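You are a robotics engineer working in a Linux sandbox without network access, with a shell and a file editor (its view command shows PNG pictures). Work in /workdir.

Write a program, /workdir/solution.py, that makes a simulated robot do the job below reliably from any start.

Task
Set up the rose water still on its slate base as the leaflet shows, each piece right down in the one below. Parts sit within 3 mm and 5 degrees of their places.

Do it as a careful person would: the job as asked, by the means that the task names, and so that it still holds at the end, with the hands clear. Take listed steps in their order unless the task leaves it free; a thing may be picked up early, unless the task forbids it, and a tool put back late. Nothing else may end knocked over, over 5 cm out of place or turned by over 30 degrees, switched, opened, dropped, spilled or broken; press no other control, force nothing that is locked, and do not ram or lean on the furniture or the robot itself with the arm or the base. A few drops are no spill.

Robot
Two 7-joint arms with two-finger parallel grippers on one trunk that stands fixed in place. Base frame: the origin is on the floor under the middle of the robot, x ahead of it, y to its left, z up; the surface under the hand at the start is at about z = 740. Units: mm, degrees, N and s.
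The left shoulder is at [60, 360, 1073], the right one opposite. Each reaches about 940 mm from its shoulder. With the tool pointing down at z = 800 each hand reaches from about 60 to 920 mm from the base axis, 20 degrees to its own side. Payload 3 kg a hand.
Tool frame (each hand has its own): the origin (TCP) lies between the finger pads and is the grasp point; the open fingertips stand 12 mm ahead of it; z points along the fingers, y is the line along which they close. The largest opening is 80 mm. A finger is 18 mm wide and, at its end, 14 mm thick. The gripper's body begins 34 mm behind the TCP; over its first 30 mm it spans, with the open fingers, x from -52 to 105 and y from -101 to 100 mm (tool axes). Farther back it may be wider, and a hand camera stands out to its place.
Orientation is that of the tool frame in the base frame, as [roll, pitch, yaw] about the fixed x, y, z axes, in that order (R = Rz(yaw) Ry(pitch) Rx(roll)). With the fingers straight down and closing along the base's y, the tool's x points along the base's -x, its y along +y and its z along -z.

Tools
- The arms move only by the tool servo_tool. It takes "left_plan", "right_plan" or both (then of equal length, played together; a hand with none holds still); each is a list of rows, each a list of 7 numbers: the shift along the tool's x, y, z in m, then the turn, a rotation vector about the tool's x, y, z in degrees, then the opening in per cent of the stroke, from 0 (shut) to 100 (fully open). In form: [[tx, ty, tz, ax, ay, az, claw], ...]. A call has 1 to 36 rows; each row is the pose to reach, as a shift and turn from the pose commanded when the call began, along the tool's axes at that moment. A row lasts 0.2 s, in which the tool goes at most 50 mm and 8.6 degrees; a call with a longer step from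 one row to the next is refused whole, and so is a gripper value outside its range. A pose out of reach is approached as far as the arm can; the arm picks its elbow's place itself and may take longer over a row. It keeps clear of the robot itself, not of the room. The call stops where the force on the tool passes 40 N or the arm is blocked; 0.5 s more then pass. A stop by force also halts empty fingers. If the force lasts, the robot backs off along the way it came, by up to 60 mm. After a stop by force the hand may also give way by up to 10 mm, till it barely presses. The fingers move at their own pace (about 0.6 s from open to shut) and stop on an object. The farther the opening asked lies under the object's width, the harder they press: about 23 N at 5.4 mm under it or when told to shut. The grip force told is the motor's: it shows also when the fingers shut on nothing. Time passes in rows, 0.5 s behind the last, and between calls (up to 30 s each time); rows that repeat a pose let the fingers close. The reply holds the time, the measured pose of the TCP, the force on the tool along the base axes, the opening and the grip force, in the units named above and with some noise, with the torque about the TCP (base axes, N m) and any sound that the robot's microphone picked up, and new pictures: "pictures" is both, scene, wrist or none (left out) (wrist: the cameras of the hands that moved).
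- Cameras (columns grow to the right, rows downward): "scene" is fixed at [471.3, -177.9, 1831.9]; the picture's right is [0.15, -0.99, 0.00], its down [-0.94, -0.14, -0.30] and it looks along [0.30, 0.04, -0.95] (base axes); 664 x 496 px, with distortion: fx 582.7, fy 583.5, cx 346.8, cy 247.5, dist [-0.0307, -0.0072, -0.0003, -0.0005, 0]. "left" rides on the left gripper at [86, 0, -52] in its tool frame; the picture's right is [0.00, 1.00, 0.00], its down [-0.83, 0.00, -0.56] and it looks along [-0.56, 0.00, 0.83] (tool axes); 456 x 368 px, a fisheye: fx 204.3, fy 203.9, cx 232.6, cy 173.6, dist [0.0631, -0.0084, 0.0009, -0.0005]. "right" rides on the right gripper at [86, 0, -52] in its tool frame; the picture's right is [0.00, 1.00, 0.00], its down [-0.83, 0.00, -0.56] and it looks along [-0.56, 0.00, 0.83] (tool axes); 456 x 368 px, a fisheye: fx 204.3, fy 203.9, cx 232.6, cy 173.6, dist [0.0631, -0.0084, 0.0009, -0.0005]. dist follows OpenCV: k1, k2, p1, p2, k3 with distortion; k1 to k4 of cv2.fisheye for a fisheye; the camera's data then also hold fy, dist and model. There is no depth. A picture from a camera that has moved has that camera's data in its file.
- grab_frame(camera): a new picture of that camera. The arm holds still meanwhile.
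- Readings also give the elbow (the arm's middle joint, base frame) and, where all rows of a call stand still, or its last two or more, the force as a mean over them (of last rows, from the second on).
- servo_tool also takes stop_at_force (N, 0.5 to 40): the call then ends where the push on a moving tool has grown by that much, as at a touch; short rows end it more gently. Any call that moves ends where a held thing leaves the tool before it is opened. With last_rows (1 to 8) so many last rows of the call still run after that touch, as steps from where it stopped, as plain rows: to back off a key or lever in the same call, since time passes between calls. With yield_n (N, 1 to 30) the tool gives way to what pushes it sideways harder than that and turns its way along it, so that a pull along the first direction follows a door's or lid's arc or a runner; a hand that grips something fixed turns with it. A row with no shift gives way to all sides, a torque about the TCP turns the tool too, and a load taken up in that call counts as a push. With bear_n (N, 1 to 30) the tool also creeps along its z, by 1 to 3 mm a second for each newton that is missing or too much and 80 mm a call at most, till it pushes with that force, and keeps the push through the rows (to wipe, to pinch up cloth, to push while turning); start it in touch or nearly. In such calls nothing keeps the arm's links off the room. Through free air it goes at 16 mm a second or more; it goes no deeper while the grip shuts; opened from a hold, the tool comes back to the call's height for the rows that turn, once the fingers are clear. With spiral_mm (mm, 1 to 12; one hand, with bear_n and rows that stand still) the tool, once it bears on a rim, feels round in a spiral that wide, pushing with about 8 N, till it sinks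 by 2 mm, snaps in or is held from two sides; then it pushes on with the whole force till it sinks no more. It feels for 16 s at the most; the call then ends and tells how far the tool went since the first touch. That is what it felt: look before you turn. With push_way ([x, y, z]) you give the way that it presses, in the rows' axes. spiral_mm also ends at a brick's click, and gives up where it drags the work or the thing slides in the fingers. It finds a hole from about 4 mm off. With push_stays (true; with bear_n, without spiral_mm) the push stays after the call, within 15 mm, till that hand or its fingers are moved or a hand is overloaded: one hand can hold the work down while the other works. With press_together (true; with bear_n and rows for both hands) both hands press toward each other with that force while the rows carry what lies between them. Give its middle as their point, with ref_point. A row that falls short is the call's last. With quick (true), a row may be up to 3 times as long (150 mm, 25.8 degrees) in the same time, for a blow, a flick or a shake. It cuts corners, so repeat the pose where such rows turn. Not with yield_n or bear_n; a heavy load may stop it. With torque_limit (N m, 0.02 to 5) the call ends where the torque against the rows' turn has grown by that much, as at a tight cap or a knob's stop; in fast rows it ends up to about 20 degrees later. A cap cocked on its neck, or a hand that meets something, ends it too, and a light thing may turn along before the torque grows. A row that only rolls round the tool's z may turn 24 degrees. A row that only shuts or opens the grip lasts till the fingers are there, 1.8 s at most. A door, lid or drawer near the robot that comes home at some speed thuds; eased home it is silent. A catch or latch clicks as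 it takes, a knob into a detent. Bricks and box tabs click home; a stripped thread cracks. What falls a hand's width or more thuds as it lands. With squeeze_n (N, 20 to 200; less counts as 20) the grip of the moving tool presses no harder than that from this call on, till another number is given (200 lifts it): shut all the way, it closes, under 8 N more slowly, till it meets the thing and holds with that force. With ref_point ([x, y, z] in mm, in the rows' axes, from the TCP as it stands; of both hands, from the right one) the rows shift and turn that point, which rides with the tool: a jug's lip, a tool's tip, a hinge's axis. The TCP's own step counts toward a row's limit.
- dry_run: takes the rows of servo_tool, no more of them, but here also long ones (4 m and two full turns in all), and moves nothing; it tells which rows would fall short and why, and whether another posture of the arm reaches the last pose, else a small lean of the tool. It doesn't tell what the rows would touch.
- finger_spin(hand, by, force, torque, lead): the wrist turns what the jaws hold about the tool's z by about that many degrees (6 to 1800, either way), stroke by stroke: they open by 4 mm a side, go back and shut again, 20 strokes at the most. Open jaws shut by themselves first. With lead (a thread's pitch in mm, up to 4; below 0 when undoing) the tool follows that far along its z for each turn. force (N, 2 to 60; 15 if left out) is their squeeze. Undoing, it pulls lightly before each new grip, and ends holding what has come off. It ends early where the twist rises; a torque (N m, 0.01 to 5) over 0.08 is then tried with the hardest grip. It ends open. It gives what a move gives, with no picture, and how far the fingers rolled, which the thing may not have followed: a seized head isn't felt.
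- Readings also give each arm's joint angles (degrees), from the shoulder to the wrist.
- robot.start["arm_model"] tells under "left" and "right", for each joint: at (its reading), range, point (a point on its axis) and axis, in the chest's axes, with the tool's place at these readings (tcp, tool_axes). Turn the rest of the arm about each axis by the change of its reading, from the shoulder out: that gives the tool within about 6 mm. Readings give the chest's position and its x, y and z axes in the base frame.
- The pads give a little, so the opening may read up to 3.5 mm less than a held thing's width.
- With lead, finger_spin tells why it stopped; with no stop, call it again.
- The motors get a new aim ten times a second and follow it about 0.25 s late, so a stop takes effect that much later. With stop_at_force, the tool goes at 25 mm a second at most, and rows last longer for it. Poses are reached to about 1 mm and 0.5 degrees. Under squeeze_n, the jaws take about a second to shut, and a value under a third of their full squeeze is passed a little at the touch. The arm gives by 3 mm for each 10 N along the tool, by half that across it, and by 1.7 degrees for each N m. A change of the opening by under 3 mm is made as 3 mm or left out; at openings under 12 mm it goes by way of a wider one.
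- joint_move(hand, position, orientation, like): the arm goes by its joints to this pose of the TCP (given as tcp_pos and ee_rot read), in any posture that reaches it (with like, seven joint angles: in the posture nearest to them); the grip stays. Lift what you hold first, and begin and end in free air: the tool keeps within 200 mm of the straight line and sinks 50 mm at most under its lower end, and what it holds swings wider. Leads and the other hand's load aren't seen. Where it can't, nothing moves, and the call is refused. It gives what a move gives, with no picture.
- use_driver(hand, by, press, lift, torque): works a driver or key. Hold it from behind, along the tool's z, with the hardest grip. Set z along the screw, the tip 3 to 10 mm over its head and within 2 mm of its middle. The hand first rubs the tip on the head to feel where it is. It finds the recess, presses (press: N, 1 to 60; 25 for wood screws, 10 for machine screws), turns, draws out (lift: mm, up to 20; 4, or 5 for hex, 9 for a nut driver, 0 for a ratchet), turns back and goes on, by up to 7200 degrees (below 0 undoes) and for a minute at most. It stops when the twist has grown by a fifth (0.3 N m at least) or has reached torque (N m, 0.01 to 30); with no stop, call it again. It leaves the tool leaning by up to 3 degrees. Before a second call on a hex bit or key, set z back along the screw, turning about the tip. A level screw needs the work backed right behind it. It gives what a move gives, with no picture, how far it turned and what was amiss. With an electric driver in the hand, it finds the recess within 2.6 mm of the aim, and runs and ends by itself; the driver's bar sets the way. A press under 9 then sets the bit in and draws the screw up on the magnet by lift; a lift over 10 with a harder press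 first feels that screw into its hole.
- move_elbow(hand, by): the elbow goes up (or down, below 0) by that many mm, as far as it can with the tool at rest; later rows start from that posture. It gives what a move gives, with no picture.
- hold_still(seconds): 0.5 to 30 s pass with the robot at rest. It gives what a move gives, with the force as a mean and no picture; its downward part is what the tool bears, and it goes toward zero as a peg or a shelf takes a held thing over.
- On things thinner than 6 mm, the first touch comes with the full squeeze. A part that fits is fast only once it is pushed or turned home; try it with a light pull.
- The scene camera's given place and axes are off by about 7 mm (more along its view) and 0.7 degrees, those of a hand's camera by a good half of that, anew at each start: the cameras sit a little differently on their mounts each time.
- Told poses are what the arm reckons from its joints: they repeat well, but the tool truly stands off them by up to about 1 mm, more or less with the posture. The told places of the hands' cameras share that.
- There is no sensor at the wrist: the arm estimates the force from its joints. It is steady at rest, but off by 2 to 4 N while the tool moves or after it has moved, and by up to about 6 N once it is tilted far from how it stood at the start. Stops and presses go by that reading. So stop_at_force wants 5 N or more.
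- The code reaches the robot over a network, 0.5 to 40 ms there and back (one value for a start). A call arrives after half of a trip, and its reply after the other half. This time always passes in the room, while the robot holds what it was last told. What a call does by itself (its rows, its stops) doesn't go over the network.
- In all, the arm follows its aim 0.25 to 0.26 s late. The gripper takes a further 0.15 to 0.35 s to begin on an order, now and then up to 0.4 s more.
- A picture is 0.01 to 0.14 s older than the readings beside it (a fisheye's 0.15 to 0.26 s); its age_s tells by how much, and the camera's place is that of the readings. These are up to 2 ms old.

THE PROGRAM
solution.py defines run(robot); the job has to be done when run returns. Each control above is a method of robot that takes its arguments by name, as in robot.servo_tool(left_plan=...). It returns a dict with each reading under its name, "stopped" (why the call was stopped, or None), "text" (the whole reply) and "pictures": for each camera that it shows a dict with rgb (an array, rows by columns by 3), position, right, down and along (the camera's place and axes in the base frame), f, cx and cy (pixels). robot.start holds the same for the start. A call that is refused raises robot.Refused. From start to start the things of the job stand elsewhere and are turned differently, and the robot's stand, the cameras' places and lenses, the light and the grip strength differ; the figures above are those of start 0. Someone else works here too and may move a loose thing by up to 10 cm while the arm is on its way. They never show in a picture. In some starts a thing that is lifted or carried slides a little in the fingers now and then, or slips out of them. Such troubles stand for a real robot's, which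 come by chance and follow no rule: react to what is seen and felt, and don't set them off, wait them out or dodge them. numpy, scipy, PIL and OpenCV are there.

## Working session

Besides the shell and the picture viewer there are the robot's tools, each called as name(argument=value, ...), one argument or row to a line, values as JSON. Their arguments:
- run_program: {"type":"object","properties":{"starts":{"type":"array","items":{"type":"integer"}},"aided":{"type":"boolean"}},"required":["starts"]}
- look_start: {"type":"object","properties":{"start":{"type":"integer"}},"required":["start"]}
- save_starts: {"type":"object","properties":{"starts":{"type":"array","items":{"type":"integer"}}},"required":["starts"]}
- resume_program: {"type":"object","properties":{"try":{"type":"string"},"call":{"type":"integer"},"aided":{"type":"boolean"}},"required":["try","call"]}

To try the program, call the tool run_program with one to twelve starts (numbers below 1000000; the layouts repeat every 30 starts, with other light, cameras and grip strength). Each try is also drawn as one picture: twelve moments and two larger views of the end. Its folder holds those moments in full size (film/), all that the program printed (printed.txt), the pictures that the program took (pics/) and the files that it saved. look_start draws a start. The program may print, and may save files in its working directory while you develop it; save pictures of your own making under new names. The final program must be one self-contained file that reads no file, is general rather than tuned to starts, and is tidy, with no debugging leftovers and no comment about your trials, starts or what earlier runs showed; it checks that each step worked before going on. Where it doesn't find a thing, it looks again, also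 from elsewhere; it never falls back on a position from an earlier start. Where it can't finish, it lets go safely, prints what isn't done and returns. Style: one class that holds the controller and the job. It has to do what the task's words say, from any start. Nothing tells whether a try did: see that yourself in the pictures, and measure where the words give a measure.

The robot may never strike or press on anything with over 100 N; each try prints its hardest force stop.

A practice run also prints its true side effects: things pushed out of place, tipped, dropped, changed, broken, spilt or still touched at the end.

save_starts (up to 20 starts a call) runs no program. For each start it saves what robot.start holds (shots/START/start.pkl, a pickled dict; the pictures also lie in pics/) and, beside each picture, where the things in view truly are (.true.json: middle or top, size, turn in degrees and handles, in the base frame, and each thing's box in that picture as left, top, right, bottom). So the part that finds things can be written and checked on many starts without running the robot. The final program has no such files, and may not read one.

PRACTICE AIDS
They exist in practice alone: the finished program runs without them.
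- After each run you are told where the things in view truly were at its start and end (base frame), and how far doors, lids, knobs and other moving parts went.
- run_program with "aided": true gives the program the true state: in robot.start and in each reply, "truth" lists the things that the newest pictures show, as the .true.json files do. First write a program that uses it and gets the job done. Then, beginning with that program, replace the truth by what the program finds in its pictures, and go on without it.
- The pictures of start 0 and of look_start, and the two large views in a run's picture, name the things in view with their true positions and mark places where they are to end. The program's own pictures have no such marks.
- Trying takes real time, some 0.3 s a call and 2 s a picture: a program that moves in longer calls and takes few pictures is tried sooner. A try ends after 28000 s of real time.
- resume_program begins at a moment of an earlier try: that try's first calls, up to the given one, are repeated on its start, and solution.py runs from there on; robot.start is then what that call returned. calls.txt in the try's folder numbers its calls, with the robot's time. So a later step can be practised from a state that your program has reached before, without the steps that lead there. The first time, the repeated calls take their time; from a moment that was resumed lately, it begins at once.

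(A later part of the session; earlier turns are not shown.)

```bash
cd /workdir; cat src/2see.py
```

```text
    # ---------------------------------------------------------------- shapes

    @staticmethod
    def build_shape(rims=(), walls=(), solid=(), boxes=(), tube=None, sheet=None, rings=(), marks=()):
        """Turns an entry of SHAPES into edge points, skin points and colour probes."""
        creases, ways, skin, flanks = [np.zeros((0, 3))], [np.zeros((0, 3))], [], [np.zeros((0, 4))]
        for r, z in rims:
            creases.append(circle(r, z, max(20, int(2.5 * r))))
            ways.append(unit(np.cross(UP, creases[-1])))
            skin += [circle(q, z, int(2 * q) + 1) for q in np.arange(r, 0, -3)]
        for wall in walls:
            points, way = along(wall, 2.5)
            flanks.append(np.c_[points, way[:, 1], -way[:, 0]])
            skin += [circle(r, z, int(2 * r) + 1) for r, z in points]
        lines = []
        for x0, x1, y0, y1, z0, z1 in boxes:
            corners = [(x0, y0), (x1, y0), (x1, y1), (x0, y1), (x0, y0)]
            lines += [[(*c, z) for c in corners] for z in (z0, z1)]
            lines += [[(*c, z0), (*c, z1)] for c in corners[:4]]
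            skin.append(box_skin((x0, x1, y0, y1, z0, z1), 3))
        if sheet:
            w, back, high = sheet[0] / 2, *sheet[1:]
            lines.append([(-w, back, high), (-w, 0, 0), (w, 0, 0), (w, back, high)])
            skin += [along([(x, 0, 0), (x, back, high)], 5)[0] for x in np.arange(-w, w + 1, 3)]
        for line in lines:
            points, way = along(line, 5)
            creases.append(points)
            ways.append(way)
        if tube:
            tube = along([(x, 0, z) for x, z in tube], 2)
            skin += [tube[0] + TUBE_RADIUS * s * axis for axis in np.eye(3) for s in (-1, 1)]
        section = np.zeros((4 * 130, 4 * 60), np.uint8)
        for outline in solid:
            cv2.fillPoly(section, [np.int32(np.round(4 * np.array(outline)))], 1)
        section = ndimage.binary_erosion(np.pad(section, ((0, 0), (4, 0)), 'edge'), np.ones((5, 5)))[:, 4:]
        probes = [(colour, weight, circle(r, z, 8)) for colour, weight, r, z in rings]
        probes += [(colour, weight, np.array([(x, y, z) for x in xs for y in ys], float))
                   for colour, weight, xs, ys, z in marks]
        skin = np.vstack(skin)
        middle = (skin.min(0) + skin.max(0)) / 2
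        return Record(creases=np.vstack(creases), ways=np.vstack(ways), flanks=np.vstack(flanks), tube=tube,
                      section=section if solid else None, boxes=np.array(boxes, float), probes=probes,
                      skin=skin, middle=middle, size=np.linalg.norm(skin - middle, axis=1).max(),
                      radius=np.hypot(skin[:, 0], skin[:, 1]).max(), height=skin[:, 2].max(),
                      round=not (len(boxes) or tube or sheet))

    def thing(self, name, p, R=np.eye(3)):
        return Record(name=name, shape=self.shapes[name], p=np.array(p, float), R=R, match=0.0, seen=0)

    def copy(self, thing):
        return self.thing(thing.name, thing.p, thing.R)

    @staticmethod
    def centre(thing):
        return thing.p + thing.R @ thing.shape.middle

    @staticmethod
    def screened(thing, points, eye):
        """Tells for each point whether the thing stands between it and the eye."""
        shape, hidden = thing.shape, np.zeros(len(points), bool)
        if shape.section is None and not len(shape.boxes):
            return hidden
        start = (points - thing.p) @ thing.R
        way = unit((eye - points) @ thing.R)
        nearest = ((shape.middle - start) * way).sum(1)
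        miss = np.linalg.norm(start + way * nearest[:, None] - shape.middle, axis=1)
        near = (miss < shape.size) & (nearest > -shape.size)
        start, way, nearest = start[near], way[near], nearest[near]
        hit = np.zeros(len(start), bool)
        for box in shape.boxes:
            ends = np.stack([box[::2] + .3 - start, box[1::2] - .3 - start]) / (way + 1e-9)
            hit |= np.maximum(ends.min(0).max(1), 0) < ends.max(0).min(1)
        if shape.section is not None:
            t = np.maximum(nearest - shape.size, 1)[:, None] + np.arange(0, 2 * shape.size, 1.0)
            q = start[:, None] + way[:, None] * t[..., None]
            r, z = np.int32(4 * np.hypot(q[..., 0], q[..., 1]) + .5), np.int32(4 * q[..., 2] + .5)
            hit |= shape.section[np.clip(z, 0, 519), np.minimum(r, 239)].any(1)
        hidden[near] = hit
        return hidden

    @staticmethod
    def contour(thing, eye):
        """Points and directions of the edges that the thing would show to the eye if it were clear."""
        shape = thing.shape
        local = (eye - thing.p) @ thing.R
        points, ways = [shape.creases], [shape.ways]
        r, z, out, up = shape.flanks.T
        cosine = (r - up * (local[2] - z) / out) / max(np.hypot(*local[:2]), 1e-6)
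        r, z, out, up, cosine = (v[np.abs(cosine) < 1] for v in (r, z, out, up, cosine))
        for side in (-1, 1):
            a = np.arctan2(local[1], local[0]) + side * np.arccos(cosine)
            points.append(np.c_[r * np.cos(a), r * np.sin(a), z])
            ways.append(unit(np.cross(np.c_[out * np.cos(a), out * np.sin(a), up], points[-1] - local)))
        if shape.tube:
            centres, tangents = shape.tube[0] - local, shape.tube[1]
            across = unit(np.cross(tangents, centres))
            normals = np.vstack([c * across + s * np.cross(unit(centres), across) for c, s, _ in circle(1, 0, 16)])
            rays = np.tile(centres, (16, 1)) + TUBE_RADIUS * normals
            outer = ((centres ** 2).sum(1) - (unit(rays) @ centres.T) ** 2).min(1) > (TUBE_RADIUS - .1) ** 2
            points.append(rays[outer] + local)
            ways.append(unit(np.cross(normals, rays))[outer])
        return np.vstack(points) @ thing.R.T + thing.p, np.vstack(ways) @ thing.R.T

    # ---------------------------------------------------------------- pictures

    def make_view(self, hand, picture, tool, gap):
        tone = cv2.GaussianBlur(picture['rgb'].astype(np.float32), (0, 0), .7)
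        gx, gy = (cv2.Sobel(tone, cv2.CV_32F, *d, scale=1 / 8) for d in ((1, 0), (0, 1)))
        scale = 4 + .06 * cv2.GaussianBlur(tone.mean(2), (0, 0), 2)
        tensor = np.dstack([(gx * gx).sum(2), (gx * gy).sum(2), (gy * gy).sum(2)]) / scale[..., None] ** 2
        u, _, vt = np.linalg.svd(np.array([picture[k] for k in ('right', 'down', 'along')], float).T)
        return Record(hand=hand, picture=picture, tool=tool, gap=gap, tone=tone, scale=scale, tensor=tensor,
                      p=np.array(picture['position'], float), R=u @ vt, mount=self.mount[hand], colours=None)

    @staticmethod
    def camera(view):
        return view.p + view.R @ view.mount[:3], view.R @ spin(view.mount[3:])

    def project(self, view, points):
        eye, axes = self.camera(view)
        q = (points - eye) @ axes
        r = np.hypot(q[..., 0], q[..., 1]) + 1e-9
        angle = np.arctan2(r, q[..., 2])
        picture, square = view.picture, angle * angle
        k = picture['dist']
        scale = angle * (1 + square * (k[0] + square * (k[1] + square * (k[2] + square * k[3])))) / r
        return np.stack([q[..., 0] * scale * picture['f'] + picture['cx'],
                         q[..., 1] * scale * picture['fy'] + picture['cy']], -1)

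    def in_sight(self, view, points, uv):
        """Tells which points lie in the picture and not behind the camera's own hand."""
        rows, columns = view.scale.shape
        u, v = uv[..., 0], uv[..., 1]
        seen = (u > 4) & (u < columns - 5) & (v > 4) & (v < rows - 5)
        seen &= np.hypot(u - view.picture['cx'], v - view.picture['cy']) < 222
        p, R = view.tool
        eye = (self.camera(view)[0] - p) @ R
        ray = (points - p) @ R - eye
        back = np.maximum(-ray[..., 0], 1e-6)
        seen &= ray[..., 2] > .38 * back
        for x in (-11, 11):
            t = (eye[0] - x) / back
            y, z = np.abs(eye[1] + ray[..., 1] * t) - view.gap / 2, eye[2] + ray[..., 2] * t
            seen &= ~((t < 1.15) & (z < 15) & (y > -2.5) & (y < 31 - 13 * ramp(z, -25, 0)))
        return seen

    def edges(self, view, thing, others):
        """The thing's visible edges: their points, places in the picture and normals there."""
        eye = self.camera(view)[0]
        points, ways = self.contour(thing, eye)
        keep = self.in_sight(view, points, self.project(view, points))
        for screen in [thing] + [o for o in others if o is not thing]:
            keep[keep] = ~self.screened(screen, points[keep], eye)
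        points, ways = points[keep], ways[keep]
        uv = self.project(view, points)
        way = unit(self.project(view, points + .2 * ways) - uv)
        return points, uv, np.c_[way[:, 1], -way[:, 0]]

    @staticmethod
    def nearest_edge(view, uv, normal, reach):
        """Offset in pixels to the likeliest edge along each normal, and a weight for it."""
        steps = np.arange(-reach - 1, reach + 1.01, .5)
        line = uv[:, None] + steps[:, None] * normal[:, None]
        side = np.c_[-normal[:, 1], normal[:, 0]][:, None]
        profile = sum(sample(view.tone, line + k * side, cv2.INTER_CUBIC) for k in (-1, 0, 1)) / 3
        slope = np.linalg.norm(profile[:, 2:] - profile[:, :-2], axis=2) / sample(view.scale, uv[:, None])
        a, b, c, steps = slope[:, :-2], slope[:, 1:-1], slope[:, 2:], steps[2:-2]
        merit = np.where((b >= a) & (b > c), b / (b + 1) * np.exp(-.5 * (steps / (.6 * reach)) ** 2), 0)
        best = np.arange(len(uv)), merit.argmax(1)
        a, b, c, found = a[best], b[best], c[best], merit[best] > 0
        offset = steps[best[1]] + .25 * (a - c) / np.minimum(a - 2 * b + c, -1e-6)
        return offset * found, b * b / (b * b + .6) * found

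    # ---------------------------------------------------------------- measuring

    def slide(self, views, thing, others, span, step, axes=np.eye(3)[:2]):
        """Shifts the thing within a span to where its edges lie best on those of the pictures."""
        line = np.arange(-span, span + 1e-6, step)
        shifts = np.stack(np.meshgrid(*[line] * len(axes)), -1).reshape(-1, len(axes)) @ axes
        merit = np.zeros(len(shifts))
        for view in views:
            points, uv, normal = (a[::2] for a in self.edges(view, thing, others))
            if len(points):
                flow = np.stack([self.project(view, points + e) - uv for e in np.eye(3)])
                xx, xy, yy = np.moveaxis(sample(view.tensor, uv + np.tensordot(shifts, flow, 1)), -1, 0)
                across = xx * normal[:, 0] ** 2 + 2 * xy * normal.prod(1) + yy * normal[:, 1] ** 2
                slope = np.sqrt(np.maximum(across - 2 * (xx + yy - across), 0))
                merit += (slope / (slope + 1)).sum(1)
        merit *= 1 - .1 * (shifts ** 2).sum(1) / span ** 2
        if merit.any():
            thing.p = thing.p + shifts[merit.argmax()]

    def fit(self, views, things, others, slack=STANDING, reaches=(3, 3, 2, 2), frame=None, mount=None,
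            mount_slack=MOUNT):
        """Fits poses to the pictures' edges, and with them a camera's mount if one is given.

        The slack counts along the axes of frame and about its origin, else about each thing's own.
        Leaves in thing.match the share of its edges that were found, in thing.seen their number.
        """
        spread = np.r_[np.tile(slack, len(things)), () if mount is None else mount_slack]
        stiffness = 10 / np.maximum(spread, 1e-4) ** 2
        total = np.zeros(len(spread))
        for reach in reaches:
            rows, offsets, weights = [], [], []
            for i, thing in enumerate(things):
                pivot, axes = frame or (thing.p, np.eye(3))
                thing.seen, found = 0, 0.0
                for view in views:
                    points, uv, normal = self.edges(view, thing, others)
                    if len(points) < 4:
                        continue
                    offset, weight = self.nearest_edge(view, uv, normal, reach)
                    flow = np.stack([((self.project(view, points + .01 * e) - uv) * normal).sum(1) / .01
                                     for e in np.eye(3)], 1)
                    row = np.zeros((len(points), len(spread)))
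                    row[:, 6 * i:6 * i + 6] = np.c_[flow @ axes, np.radians(np.cross(points - pivot, flow)) @ axes]
                    if view.mount is mount:
                        eye, lens = self.camera(view)
                        row[:, -6:] = -np.c_[flow @ lens, np.radians(np.cross(points - eye, flow)) @ lens]
                    rows.append(row)
                    offsets.append(offset)
                    weights.append(weight)
                    thing.seen += len(points)
                    found += (weight / (1 + offset ** 4)).sum()
                thing.match = found / max(thing.seen, 20)
            if not rows:
                return
            rows, offsets, weights = np.vstack(rows), np.concatenate(offsets), np.concatenate(weights)
            change = np.zeros(len(spread))
            for _ in range(5):
                w = weights / (1 + ((offsets - rows @ change) / (.3 * reach)) ** 2)
                change = np.linalg.solve(rows.T @ (rows * w[:, None]) + np.diag(stiffness),
                                         rows.T @ (w * offsets) - stiffness * total)
            total += change
            for i, thing in enumerate(things):
                pivot, axes = frame or (thing.p, np.eye(3))
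                rotation = spin(axes @ change[6 * i + 3:6 * i + 6])
                thing.p = pivot + rotation @ (thing.p - pivot) + axes @ change[6 * i:6 * i + 3]
                thing.R = rotation @ thing.R
            if mount is not None:
                mount += change[-6:]

    def settle(self, views, thing, others, span):
        """Measures a thing that rests at a known height, from a rough place."""
        self.slide(views, thing, others, span, span / 12)
        slack = TURNED if not thing.shape.round else STANDING if is_upright(thing) else LYING
        self.fit(views, [thing], others, slack, (4, 3, 2, 2))

    def best_pose(self, views, trials, others, span, axes=np.eye(3)[:2]):
        """Measures a thing that may be anyhow, from several guesses."""
        for trial in trials:
            self.slide(views, trial, others, span, min(2, span / 6), axes)
            self.fit(views, [trial], others, LOOSE, (5, 4, 3, 2, 2))
        return max(trials, key=lambda t: t.match)

    def pipe_pose(self, views, guess, others):
        """Measures the pipe in its own plane, widely around the guess."""
        middle, trials = self.centre(guess), []
        for tilt in (0, 6, -6, 12, -12, 20, -20):
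            R = guess.R @ turn('y', tilt)
            trials.append(self.thing('pipe', middle - R @ guess.shape.middle, R))
        return self.best_pose(views, trials, others, 36, guess.R.T[::2])

    def best_views(self, views, thing, count=3):
        """The nearest views that have the thing in sight."""
        points = thing.shape.skin[::40] @ thing.R.T + thing.p
        sight = [self.in_sight(v, points, self.project(v, points)).mean() for v in views]
        cost = [np.linalg.norm(v.p - self.centre(thing)) / (s + .01) for v, s in zip(views, sight)]
        return [views[i] for i in np.argsort(cost)[:count] if sight[i] > .3]

    # ---------------------------------------------------------------- finding

    def colour_maps(self, view):
        """How well each pixel suits each colour class, with the table's wood as the reference."""
        if view.colours is None:
            log = np.log(view.tone + 6)
            traits = np.dstack([log[..., 0] - log[..., 1], log[..., 1] - log[..., 2], log.mean(2)])
            x, y = np.meshgrid(np.arange(540, 900, 10.), np.arange(-560, 700, 10.))
            table = np.c_[x.ravel(), y.ravel(), np.full(x.size, TABLE)]
            uv = self.project(view, table)
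            wood = sample(traits, uv[self.in_sight(view, table, uv)][None])[0]
            wood = wood[wood[:, 2] > np.percentile(wood[:, 2], 35)]
            warm, yellow, light = np.moveaxis(traits - np.median(wood, 0), -1, 0)
            grey = ramp(warm + yellow + .2 * np.minimum(light, 0), -.07, -.2) * ramp(warm, .2, .1)
            view.colours = dict(
                copper=ramp(warm, .15, .3), red=ramp(warm - yellow, .5, 1.0), grey=grey,
                brass=ramp(yellow - warm, .08, .25) * ramp(yellow, .05, .2),
                white=grey * ramp(light, -.5, -.1), slate=grey * ramp(light, -.2, -.45),
                dark=ramp(light, -.9, -1.4) * ramp(warm, .3, .15), shade=ramp(light, -.4, -1.0))
        return view.colours

    def colour_layers(self, views):
        """A function that gives a colour's mean over the views on the grid at a height."""
        layers = {}
        cells = np.stack(np.meshgrid(*map(np.arange, GRID_SIZE), indexing='ij'), -1) * GRID_STEP + GRID_ORIGIN

        def layer(colour, z):
            level = int(round((z - TABLE) / 8))
            if level not in layers:
                points = np.dstack([cells, np.full(GRID_SIZE, TABLE + 8 * level)])
                sums, total = {}, .05
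                for view in views:
                    uv = self.project(view, points)
                    near = ramp(np.linalg.norm(points - view.p, axis=-1), 700, 350)
                    weight = np.float32(self.in_sight(view, points, uv) * near)
                    total = total + weight
                    for name, image in self.colour_maps(view).items():
                        sums[name] = sums.get(name, 0) + weight * sample(image, uv)
                layers[level] = {name: np.pad(value / total, 60) for name, value in sums.items()}
            return layers[level][colour]
        return layer

    def candidates(self, layer, name, stances, count):
        """The likeliest poses of a thing by colour. A stance is a height and an orientation."""
        probes = self.shapes[name].probes
        merits = np.zeros((len(stances), *GRID_SIZE), np.float32)
        for merit, (z, R) in zip(merits, stances):
            for colour, weight, points in probes:
                for x, y, height in points @ R.T:
                    i, j = 60 + int(round(x / GRID_STEP)), 60 + int(round(y / GRID_STEP))
                    merit += weight / len(points) * layer(colour, z + height)[i:i + GRID_SIZE[0], j:j + GRID_SIZE[1]]
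        best = merits.max(0) / sum(weight for _, weight, _ in probes if weight > 0)
        peaks = np.argwhere((best == ndimage.maximum_filter(best, 15)) & (best > .1))
        things = []
        for i, j in sorted(peaks, key=lambda cell: -best[tuple(cell)])[:count]:
            z, R = stances[merits[:, i, j].argmax()]
            things.append(self.thing(name, (*(GRID_ORIGIN + GRID_STEP * np.array([i, j])), z), R))
            things[-1].colour = best[i, j]
        return things

    def find_table_end(self, layer):
        """The y at which the table's wood gives way to the wall on the right."""
        grey = layer('grey', TABLE)[60 + 15:60 + 85, 60:60 + GRID_SIZE[1]].mean(0)
        y = GRID_ORIGIN[1] + GRID_STEP * np.arange(GRID_SIZE[1])
        return max(y[(grey > .6) & (y < -480)], default=y[0])

    def stances(self, name):
        """Heights and orientations in which a thing may stand on the table."""
        if name == 'leaflet':
            return [(TABLE, turn('z', a)) for a in range(-130, -50, 3)]
        if name in ('slate', 'pipe'):
            return [(TABLE + PIPE_IN_REST * (name == 'pipe'), turn('z', a)) for a in range(0, 360, 5)]
        return [(TABLE + z, np.eye(3)) for z in ((0, COOLER_IN_BLOCK) if name == 'coil cooler' else (0,))]

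    def is_free(self, thing, others):
        """Tells whether a thing can stand there, given the others."""
        middle = self.centre(thing)
        if middle[0] < TABLE_FRONT or middle[1] < self.table_end + 20:
            return False
        if thing.name in PARTS and (middle[0] > 1010 or middle[1] > 620):
            return False
        for other in others:
            x, y, _ = (middle - other.p) @ other.R
            if other.name == 'leaflet':
                taken = abs(x) < 225 and y > -10
            elif len(other.shape.boxes):
                x0, x1, y0, y1 = other.shape.boxes[0, :4] + (-10, 10, -10, 10)
                taken = x0 < x < x1 and y0 < y < y1 and thing.p[2] < TABLE + 5
            else:
                taken = (other.shape.round and (other.name not in RINGS or thing.p[2] < TABLE + 5)
                         and np.linalg.norm(middle - self.centre(other)) < other.shape.radius + 25)
            if taken:
                return False
        return True

    def trust(self, thing, views):
        """A factor under 1 for a find that one view alone shows, or that a closer look did not bear out."""
        misses = sum(miss.name == thing.name and np.linalg.norm(self.centre(miss) - self.centre(thing)) < 30
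                     for miss in self.misses)
        return .85 ** misses * (1 if len(views) > 1 else .6)

    def search(self, views, layer, name, others, stances=None, keep=1):
        """The best few places of a thing, by colour and then by outline."""
        found = [c for c in self.candidates(layer, name, stances or self.stances(name), 60)
                 if self.is_free(c, others)][:5]
        for i, thing in enumerate(found):
            near, trials = self.best_views(views, thing), [thing]
            if name == 'cooler block':
                trials = [self.thing(name, thing.p, turn('z', a)) for a in range(0, 90, 15)]
            elif name == 'coil cooler' and not stances:
                trials = [self.thing(name, (*thing.p[:2], z), R) for z, R in self.stances(name)]
            for trial in trials:
                self.settle(near, trial, others, 9)
            found[i] = max(trials, key=lambda t: t.match)
            found[i].colour = thing.colour
            found[i].match *= self.trust(found[i], near)
        return sorted(found, key=lambda t: -t.match * t.colour)[:keep]


    def laid(self, name, middle, R, heights=None):
        """The part so turned, with its middle over a point, let down on the table or on a height map."""
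        part = self.thing(name, np.r_[middle[:2], 0] - R @ self.shapes[name].middle, R)
        points = part.shape.skin @ R.T + part.p
        part.p[2] += ((TABLE if heights is None else heights[self.map_cells(points)]) - points[:, 2]).max()
        return part

    def search_fallen(self, views, layer, name, others, about=None):
        """Likely poses of a round part that may have fallen anyhow, on the whole table or about a place."""
        ways = [np.eye(3)] + [turn('z', yaw) @ turn('y', tilt) for tilt in RESTING_TILTS[name]
                              for yaw in np.arange(0, 360, 12 / np.sin(np.radians(tilt)))]
        stances = [(self.laid(name, UP, R).p[2] + lift, R) for R in ways[::2] for lift in (0, 16)]
        heights = self.height_map([t for t in others if t.name in ('slate', 'cooler block', 'tea light', *RINGS)])
        places, found = [], []
        for guess in self.candidates(layer, name, stances, 60):
            middle = self.centre(guess)
            if (len(places) < 3 and middle[0] < 930 and self.is_free(guess, others)
                    and (about is None or np.linalg.norm((middle - about)[:2]) < 130)
                    and all(np.linalg.norm(middle - place) > 50 for place in places)):
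                places.append(middle)
                near, trials = self.best_views(views, guess), [self.laid(name, middle, R, heights) for R in ways]
                for trial in trials:
                    self.slide(near, trial, others, 20, 2.5)
                    self.fit(near, [trial], others, LYING, (5, 3))
                found.append(self.best_pose(near, sorted(trials, key=lambda t: -t.match)[:8], others, 6))
                found[-1].match *= self.trust(found[-1], near)
                if found[-1].match > SURE_MATCH + .08:
                    break
        return found
```

```bash
cd /workdir; cat src/3plan.py
```

```text
    # ---------------------------------------------------------------- planning

    def posture(self, hand, p, R):
        """The arm with its elbow up, for rows of tool poses: its joints' places and its leeway."""
        shoulder, z = self.shoulder[hand], R[..., 2]
        flange = p - HAND_LENGTH * z
        out = unit((flange - shoulder) * (1, 1, 0))
        left = np.cross(UP, out)
        aside = (z * left).sum(-1, keepdims=True)
        back = unit(np.cross(left, z))
        offset = unit(back + .45 * aside * np.cross(z, back))
        wrist = flange + WRIST_OFFSET * offset
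        length = np.linalg.norm(wrist - shoulder, axis=-1)
        bend = np.arccos(np.clip((FOREARM ** 2 + length ** 2 - UPPER_ARM ** 2) / (2 * FOREARM * length), -1, 1))
        dip = np.arcsin((shoulder[2] - wrist[..., 2]) / length) + bend
        forearm = np.cos(dip)[..., None] * out - np.sin(dip)[..., None] * UP
        pitch = np.degrees(np.arctan2(-z[..., 2], (z * out).sum(-1)) - dip) - 12
        roll = np.degrees(np.arctan2(-(R[..., 0] * left).sum(-1), (R[..., 0] * back).sum(-1)))
        middle = -45 * HANDS[hand]
        roll = (roll - middle + 180) % 360 - 180
        sideways = np.abs(np.degrees(np.arcsin(aside[..., 0])))
        spare = UPPER_ARM + FOREARM - length
        return Record(wrist=wrist, hinge=np.cross(z, offset), forearm=forearm, spare=spare, sideways=sideways,
                      elbow=wrist - FOREARM * forearm - 280 * aside * left,
                      yaw=roll + middle + np.degrees(np.arctan2(out[..., 1], out[..., 0])),
                      fine=(spare > 4 + .3 * np.maximum(sideways - 17, 0)) & (pitch > -22)
                      & (np.abs(roll) < 154 - sideways) & (sideways < MOST_SIDEWAYS))

    @staticmethod
    def finger_boxes(gap):
        return [(-10, 10, *sorted((side * gap / 2, side * (gap / 2 + thick))), z0, z1)
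                for side in (-1, 1) for thick, z0, z1 in ((15, -8, 12), (27, -34, -14))]

    def body_points(self, hand, p, R, gap, load=None):
        """Points on the underside of hand, load, wrist, forearm and elbow for rows of tool poses."""
        fingers = [box_skin(box, 7) for box in self.finger_boxes(gap)]
        local = np.vstack([self.hand_skin] + fingers + ([] if load is None else [load]))
        arm = self.posture(hand, p, R)
        balls = [arm.wrist + side * arm.hinge - back * arm.forearm
                 for side, back in ((0, 0), (40, 0), (80, 0), (70, 70), (50, 140), (10, 200), (0, 270))]
        return np.concatenate([p[:, None] + local @ R.transpose(0, 2, 1)]
                              + [ball[:, None] + self.ball_skin for ball in balls + [arm.elbow]], 1)

    def height_map(self, things):
        heights = np.full(MAP_SIZE, TABLE, np.float32)
        for thing in things:
            points = thing.shape.skin @ thing.R.T + thing.p
            np.maximum.at(heights, self.map_cells(points), points[:, 2])
        heights[:, :max(0, int((self.table_end - 10 - MAP_ORIGIN[1]) / MAP_STEP))] = 2000
        return heights

    @staticmethod
    def map_cells(points):
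        return tuple(np.clip(np.int32((points[..., k] - MAP_ORIGIN[k]) / MAP_STEP + .5), 0, MAP_SIZE[k] - 1)
                     for k in (0, 1))

    @staticmethod
    def widened(heights, margin):
        size = 2 * int(margin / MAP_STEP) + 1
        return cv2.dilate(heights, cv2.getStructuringElement(cv2.MORPH_ELLIPSE, (size, size)))

    def grown(self, heights, margin):
        heights = self.widened(heights, margin)
        return heights + np.where(heights > TABLE + 30, margin, 1)

    def grasps(self, name):
        """Tool poses in the part's frame that hold it, each with its width, its lean from the axis and a cost."""
        if name == 'pipe':
            axes = [spin(roll * PIPE_SLOPE) @ tool_axes(yaw, lean) for yaw in (0, 180)
                    for lean in range(-32, 33, 8) for roll in range(-30, 31, 6)]
        else:
            axes = [tool_axes(0, lean) for lean in sorted(range(-174, 181, 6), key=abs)]
        grasps = []
        for rank, (height, width) in enumerate(GRIPS[name].usual + GRIPS[name].further):
            usual = rank < len(GRIPS[name].usual)
            boxes = HAND_BOXES + ([] if usual else self.finger_boxes(width + 6))
            for R in axes:
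                back = max(0, 12 * abs(R[2, 2]) + 9 * abs(R[2, 0]) - 12) * UP if usual else -4 * R[:, 2]
                p, lean = np.array([-2.0 * (name == 'pipe'), 0, height]) + back, tilt_of(-R)
                skin = (self.shapes[name].skin - p) @ R
                if not any(((skin > np.array(box[::2]) - 1) & (skin < np.array(box[1::2]) + 1)).all(1).any()
                           for box in boxes):
                    grasps.append(Record(p=p, R=R, width=width, lean=lean, cost=2 * rank,
                                         usual=usual and lean < USUAL_LEAN))
        return grasps

    @staticmethod
    def eased(name, grasp):
        """The grasp as it stands when the part is let go while still tipped on the edge of its foot."""
        side = np.sign(grasp.R[0, 2])
        edge = np.array([side * SHAPES[name]['rims'][0][0], 0, 0])
        tip = turn('y', side * np.clip(grasp.lean - 26, 0, SETTLING_TILTS[name]))
        return Record(p=edge + tip @ (grasp.p - edge), R=tip @ grasp.R, width=grasp.width)

    def holds(self, hand, part, grasps, maps):
        """Tool poses that hold the part where it is, by grasp and by turn about its axis, with costs."""
        turns = np.array([part.R @ turn('z', a) for a in (range(0, 360, 12) if part.shape.round else (0,))])
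        p, R = part.p + np.array([turns @ g.p for g in grasps]), np.array([turns @ g.R for g in grasps])
        low, high = self.posture(hand, p, R), self.posture(hand, p + 60 * UP, R)
        cost = 3 * ramp(np.minimum(low.spare, high.spare), 25, 0) ** 2 + (low.sideways / 14) ** 2
        cost += (tilt_of(-R) / 20) ** 2 + .3 * ramp(np.abs(low.yaw + 45 * HANDS[hand]), 60, 160)
        cost[~(low.fine & high.fine & (tilt_of(-R) < STEEPEST))] = np.inf
        if part.shape.round:
            cost[np.abs(R[..., 2, 1]) > np.sin(np.radians(MOST_ROLL))] = np.inf
        for p0, R0 in self.failed_holds[hand]:
            cost += 6 * ((np.linalg.norm(p - p0, axis=-1) < 30) & ((R * R0).sum((-2, -1)) > 2.8))
        widths = np.array([[g.width] for g in grasps])
        for width in set(widths.ravel()):
            fine = np.isfinite(cost) & (widths == width)
            points = self.body_points(hand, p[fine], R[fine], width + FINGER_PLAY)
            cells = self.map_cells(points)
            for heights, penalty in maps:
                cost[fine] += np.where((points[..., 2] < heights[cells]).any(1), penalty, 0)
        return p, R, cost, low.yaw

    def obstacle_maps(self, part, things):
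        """Height maps with growing margins around all but what the part stands in, each with a penalty."""
        others = [t for t in things if t.name != part.name]
        below = [t for t in others if t.name in ('slate', 'pipe rest', 'cooler block') + tuple(RINGS) + tuple(PARTS)
                 and np.linalg.norm((t.p - part.p)[:2]) < (75 if part.name == 'pipe' else 10)]
        heights = self.height_map([t for t in others if not any(t is b for b in below)])
        return [(self.grown(heights, margin), penalty)
                for margin, penalty in ((2, np.inf), (4, 20), (8, 5), (14, 2), (22, .7))]

    def takes(self, part, things, any_grasp=False):
        """For each hand that can get at the part: the grasps that it can use, and their holds."""
        grasps, maps, takes = self.part_grasps[part.name], self.obstacle_maps(part, things), {}
        grasps = [g for g in grasps if g.usual or any_grasp]
        for hand in HANDS:
            holds = self.holds(hand, part, grasps, maps)
            usable = np.flatnonzero(np.isfinite(holds[2]).any(1))
            if len(usable):
                takes[hand] = [grasps[k] for k in usable], [values[usable] for values in holds]
        return takes

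    def plan_transfer(self, part, target, things, check_route=True, takes=None):
        """The cheapest way for one hand to take the part and put it at the target, or None."""
        maps, options = self.obstacle_maps(target, things), []
        righting = has_fallen(part) and is_upright(target)
        for hand, (grasps, (p0, R0, cost0, yaw0)) in (self.takes(part, things) if takes is None else takes).items():
            puts = [self.eased(part.name, g) for g in grasps] if righting else grasps
            p1, R1, cost1, yaw1 = self.holds(hand, target, puts, maps)
            for k, grasp in enumerate(grasps):
                swing = np.abs(yaw0[k][:, None] - yaw1[k])
                cost = grasp.cost + cost0[k][:, None] + cost1[k] + swing / 200
                if not has_fallen(part):
                    cost += (grasp.lean / 14) ** 2 * ramp(swing, 60, 150)
                i, j = np.unravel_index(cost.argmin(), cost.shape)
                if np.isfinite(cost[i, j]):
                    options.append(Record(hand=hand, cost=cost[i, j], part=part, target=None, width=grasp.width,
                                          take=(p0[k, i], R0[k, i]), put=(p1[k, j], R1[k, j])))
        if not (options and check_route):
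            return cheapest(options)
        heights = self.headroom([t for t in things if t.name != part.name])
        for option in sorted(options, key=lambda o: o.cost)[:12]:
            if self.route(option.hand, option.take, option.put, heights, option.width,
                          self.load_points(part, option.take)):
                return option
        return None

    @staticmethod
    def load_points(part, tool):
        return (part.shape.skin[::7] @ part.R.T + part.p - tool[0]) @ tool[1]

    def blend(self, hand, start, goal):
        """Poses from start to goal, turning the way round that the wrist can go."""
        (p0, R0), (p1, R1) = start, goal
        swing = self.posture(hand, p1, R1).yaw - self.posture(hand, p0, R0).yaw
        swing += np.degrees(Rotation.from_matrix(R1 @ (turn('z', swing) @ R0).T).as_rotvec()[2])
        rest = Rotation.from_matrix((turn('z', swing) @ R0).T @ R1).as_rotvec(degrees=True)
        count = int(max(np.linalg.norm((p1 - p0)[:2]) / 14, (abs(swing) + np.linalg.norm(rest)) / 4)) + 1
        return [(p0 + t * (p1 - p0), turn('z', t * swing) @ R0 @ spin(t * rest))
                for t in np.linspace(0, 1, count + 1)]

    def headroom(self, things):
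        return self.widened(self.height_map(things), 18) + CARRY_CLEARANCE

    def route(self, hand, start, goal, heights, gap, load=None, via=None):
        """The lowest poses from above start to above goal that stay over a height map, or None."""
        if load is None:
            heights = np.maximum(heights, TABLE + EMPTY_HEIGHT)

        def drawn_in(pose, radius):
            p, R = pose
            way = (p - self.shoulder[hand]) * (1, 1, 0)
            if load is None:
                R = tool_axes(self.posture(hand, p, R).yaw)
            return p - unit(way) * max(0, np.linalg.norm(way) - radius), R

        detours = [[]] + [[drawn_in(start, radius), drawn_in(goal, radius)] for radius in (740, 680, 620)]
        for detour in ([[via]] if via else []) + detours:
            stops = [start] + detour + [goal]
            p, R = (np.array(v) for v in zip(*[pose for a, b in zip(stops, stops[1:])
                                               for pose in self.blend(hand, a, b)]))
            for _ in range(2):
                points = self.body_points(hand, p, R, gap, load)
                need = p[:, 2] + (heights[self.map_cells(points)] - points[..., 2]).max(1)
                need[[0, -1]] = np.maximum(need[[0, -1]], (start[0][2], goal[0][2]))
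                need = ndimage.maximum_filter1d(need, 5)
                need = ndimage.grey_closing(np.pad(need, 99), 99 if load is None else 5)[99:-99]
                climb = 20 if load is None else 45
                p[:, 2] = (need - climb * np.abs(np.subtract.outer(*[np.arange(len(p))] * 2))).max(1)
            moved = np.linalg.norm((p - start[0])[:, :2], axis=1) > 20
            moved |= np.array([angle_between(r, start[1]) > 10 for r in R])
            moved[-1] = True
            if p[:, 2].max() < 1250 and self.posture(hand, p, R).fine[moved].all():
                return list(zip(p, R))
        return None

    def plan_via(self, plan):
        """A pose to carry a part by, so that it stays low over open table and clear of the table's edge, or None."""
        others = [t for t in self.things.values() if t is not plan.part]
        heights, room = self.headroom(others), self.room_map(others)
        load, (take, put) = self.load_points(plan.part, plan.take), (plan.take, plan.put)
        options = []
        for via in [None] + [(put[0] + distance * turn('z', way)[:, 0], put[1])
                             for distance in (120, 165) for way in range(100, 261, 20)]:
            poses = self.route(plan.hand, take, put, heights, plan.width, load, via)
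            if poses:
                p = np.array([take[0]] + [p for p, _ in poses])
                fall = np.clip(p[:, 2] - take[0][2], 0, 120) / 40
                harm = 1 + 3 * ramp(p[:, 0], 750, 850) + 3 * ramp(p[:, 0], 640, 560) + ramp(room[self.map_cells(p)], 80, 30)
                options.append(Record(via=via, cost=(fall * harm + .2)[1:] @ np.linalg.norm(np.diff(p, axis=0), axis=1)))
        return cheapest(options).via if options else None

    def seat_pose(self, name, things):
        """The part as it is to sit in the piece below it."""
        seat = things[PARTS[name].seat]
        if name != 'pipe':
            return self.thing(name, seat.p + seat.R[:, 2] * PARTS[name].rise)
        high, low = (things[n].p + things[n].R[:, 2] * self.shapes[n].height for n in seats_of(name))
        way = low - high
        return self.thing(name, (*(high + low)[:2] / 2, low[2] - PARTS[name].depth),
                          turn('z', np.degrees(np.arctan2(way[1], way[0]))))

    def built_up_to(self, name, things):
        """The things as they will stand when it is this part's turn."""
        things = dict(things)
        for earlier in list(PARTS)[:list(PARTS).index(name)]:
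            things[earlier] = self.seat_pose(earlier, things)
        return things

    def room_map(self, things):
        """The distance from each cell of the table to the nearest thing."""
        return cv2.distanceTransform(np.uint8(self.height_map(things) <= TABLE), cv2.DIST_L2, 5) * MAP_STEP

    def free_spots(self, part, things):
        """Places on the table where the part could stand for a while, the roomiest near it first."""
        room = self.room_map([t for t in things if t.name != part.name]) - part.shape.radius
        spots = np.array([(x, y, TABLE) for x in range(580, 841, 20) for y in range(-440, 521, 20)])
        room = room[self.map_cells(spots)]
        cost = np.linalg.norm(spots - part.p, axis=1) / 300 + 2 * ramp(room, 90, 20)
        chosen = []
        for k in np.argsort(cost):
            if room[k] > 22 and all(np.linalg.norm(spots[k] - other) > 65 for other in chosen):
                chosen.append(spots[k])
        return chosen

    def plan_relay(self, part, now, avoid=()):
        """A transfer to a free spot from which the part can go to its seat when its turn comes."""
        later, plans = self.built_up_to(part.name, self.things), []
        target, later = self.seat_pose(part.name, later), list(later.values())
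        takes = self.takes(part, now, any_grasp=True)
        spots = [spot for spot in self.free_spots(part, now + later)
                 if all(np.linalg.norm((spot - p)[:2]) > 170 for p in avoid)]
        for spot in spots[:24] if takes else ():
            stand = self.thing(part.name, spot)
            second = self.plan_transfer(stand, target, later)
            first = second and self.plan_transfer(part, stand, now, takes=takes)
            if first:
                first.target = stand
                first.cost += second.cost + np.linalg.norm(spot - part.p) / 200 + RELAY_COST
                plans.append(first)
            if len(plans) > 9:
                break
        return cheapest(plans)

    def plan_turn(self, part, now):
        """A transfer that lays a fallen part so that a hand can set it upright from there."""
        takes, plans = self.takes(part, now, any_grasp=True), []
        for spot in self.free_spots(part, now)[:8] if takes else ():
            for yaw in range(0, 360, 60):
                laid = self.laid(part.name, spot, turn('z', yaw) @ turn('y', LYING_TILTS[part.name]))
                first = self.plan_transfer(part, laid, now, takes=takes)
                second = first and self.plan_transfer(laid, self.thing(part.name, spot), now,
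                                                      takes=self.takes(laid, now, any_grasp=True))
                if second:
                    first.target = laid
                    first.cost += second.cost + np.linalg.norm(spot - part.p) / 200 + RELAY_COST
                    plans.append(first)
            if len(plans) > 5:
                break
        return cheapest(plans)

    def plan_aside(self, part, now):
        """A transfer that brings a part to a better place on the table."""
        relay = self.plan_relay(part, now)
        if has_fallen(part) and not (relay and relay.cost < 7 * RELAY_COST):
            return cheapest([relay, self.plan_turn(part, now)])
        return relay

    def plan_part(self, name):
        """The next transfer for a part: to its seat, or to a better place to take it from."""
        part, later = self.things[name], self.built_up_to(name, self.things)
        direct = not has_fallen(part) and self.plan_transfer(part, self.seat_pose(name, later), list(later.values()))
        if name == 'pipe' or (direct and direct.cost < 2 * RELAY_COST):
            return direct
        return cheapest([direct, self.plan_aside(part, list(self.things.values()))])

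    def plan_clearing(self, name):
        """A transfer that takes a later part out of this one's way."""
        part, target, plans = self.things[name], self.seat_pose(name, self.things), []
        for other in (self.things[n] for n in self.remaining() if n not in (name, 'pipe')):
            if min(np.linalg.norm((other.p - t.p)[:2]) for t in (part, target)) < 190:
                freed = self.plan_transfer(part, target, [t for t in self.things.values() if t is not other])
                plan = freed and self.plan_relay(other, list(self.things.values()), (part.p, target.p))
                if plan:
                    plan.cost += freed.cost
                    plans.append(plan)
        return cheapest(plans)

    def plan_freeing(self, name):
        """A transfer that begins to take away what hems a part in, be it loose parts or the top of a stack."""
        part, now = self.things[name], list(self.things.values())
        loose = sorted((n for n in self.remaining() if n not in (name, 'pipe')),
                       key=lambda n: np.linalg.norm(self.things[n].p - part.p))[:2]
        first, second = ([n for n in reversed(stack) if n in self.seated] for stack in STACKS)
        groups = [near + first[:i] + second[:j] for near in ([], loose[:1], loose[1:], loose)
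                  for i in range(len(first) + 1) for j in range(len(second) + 1)]
        chances = set()
        for group in sorted(groups, key=len):
            rest = [t for t in now if t.name not in group]
            chance = sum(np.isfinite(holds[2]).sum() for _, holds in self.takes(part, rest, True).values())
            if group and chance not in chances and self.plan_aside(part, rest):
                plan = self.plan_relay(self.things[group[0]], now, [part.p])
                if plan:
                    return plan
            chances.add(chance)
        return None

    def plan_next(self, name):
        """The transfer that best brings on the part whose turn it is."""
        plan = self.plan_part(name)
        if not has_fallen(self.things[name]) and name == self.remaining()[0] and not (
                plan and plan.cost < 3 * RELAY_COST):
            plan = cheapest([plan, self.plan_clearing(name)])
        return plan or self.plan_freeing(name)

    def effort(self, things):
        """How awkward the whole job is with the things standing so."""
        total = 0
        for name in PARTS:
            later = self.built_up_to(name, things)
            target, others = self.seat_pose(name, later), list(later.values())
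            cost = getattr(self.plan_transfer(things[name], target, others, False), 'cost', 100)
            if cost > 2 * RELAY_COST and name != 'pipe':
                cost = min(cost, 2 * RELAY_COST + getattr(self.plan_transfer(target, target, others, False),
                                                          'cost', 100))
            total += cost
        return total

    def with_slate(self, p, R):
        things = dict(self.things, slate=self.thing('slate', p, R))
        things.update({name: self.thing(name, p + R @ offset) for name, offset in RINGS.items()})
        return things

    def plan_slate_shift(self):
        """A small shift of the slate by its large ring, if the job is out of easy reach without one."""
        slate, ring = self.things['slate'], self.things['large ring']
        limit = self.effort(self.things) - 2 * RELAY_COST
        if limit < 20:
            return None
        others = [t for t in self.things.values() if t.name != 'slate' and t.name not in RINGS]
        heights, best = self.grown(self.height_map(others), 8), None
        for way in range(120, 241, 20):
            for angle in (0, -18, 18):
                for length in (40, 25):
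                    shift = turn('z', way)[:, 0] * length
                    sweep = np.vstack([slate.p + t * shift + slate.shape.skin[::3] @ (turn('z', t * angle) @ slate.R).T
                                       for t in (.3, .6, 1)])
                    if (heights[self.map_cells(sweep)] < TABLE + 5).all():
                        things = self.with_slate(slate.p + shift, turn('z', angle) @ slate.R)
                        plan = self.plan_slide(ring, things['large ring'], angle, others)
                        cost = plan.cost + self.effort(things) + abs(angle) / 6 if plan else np.inf
                        if cost < limit:
                            best, limit = plan, cost
                            best.target = things['slate']
                        break
        return best

    def plan_slide(self, ring, target, angle, others):
        """A hold on the ring that can follow it over the table to the target."""
        grasps, options = [g for g in self.part_grasps[ring.name] if g.usual], []
        ends = ring, self.thing(ring.name, target.p, turn('z', angle) @ ring.R)
        maps = self.obstacle_maps(ring, others)
        for hand in HANDS:
            (p0, R0, cost0, yaw0), (p1, R1, cost1, yaw1) = (self.holds(hand, t, grasps, maps) for t in ends)
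            cost = cost0 + cost1 + np.where(abs(yaw1 - yaw0) > 90, np.inf, 0)
            k = np.unravel_index(cost.argmin(), cost.shape)
            options.append(Record(hand=hand, cost=cost[k], part=ring, width=grasps[0].width,
                                  take=(p0[k], R0[k]), put=(p1[k], R1[k])))
        return cheapest(options)
```

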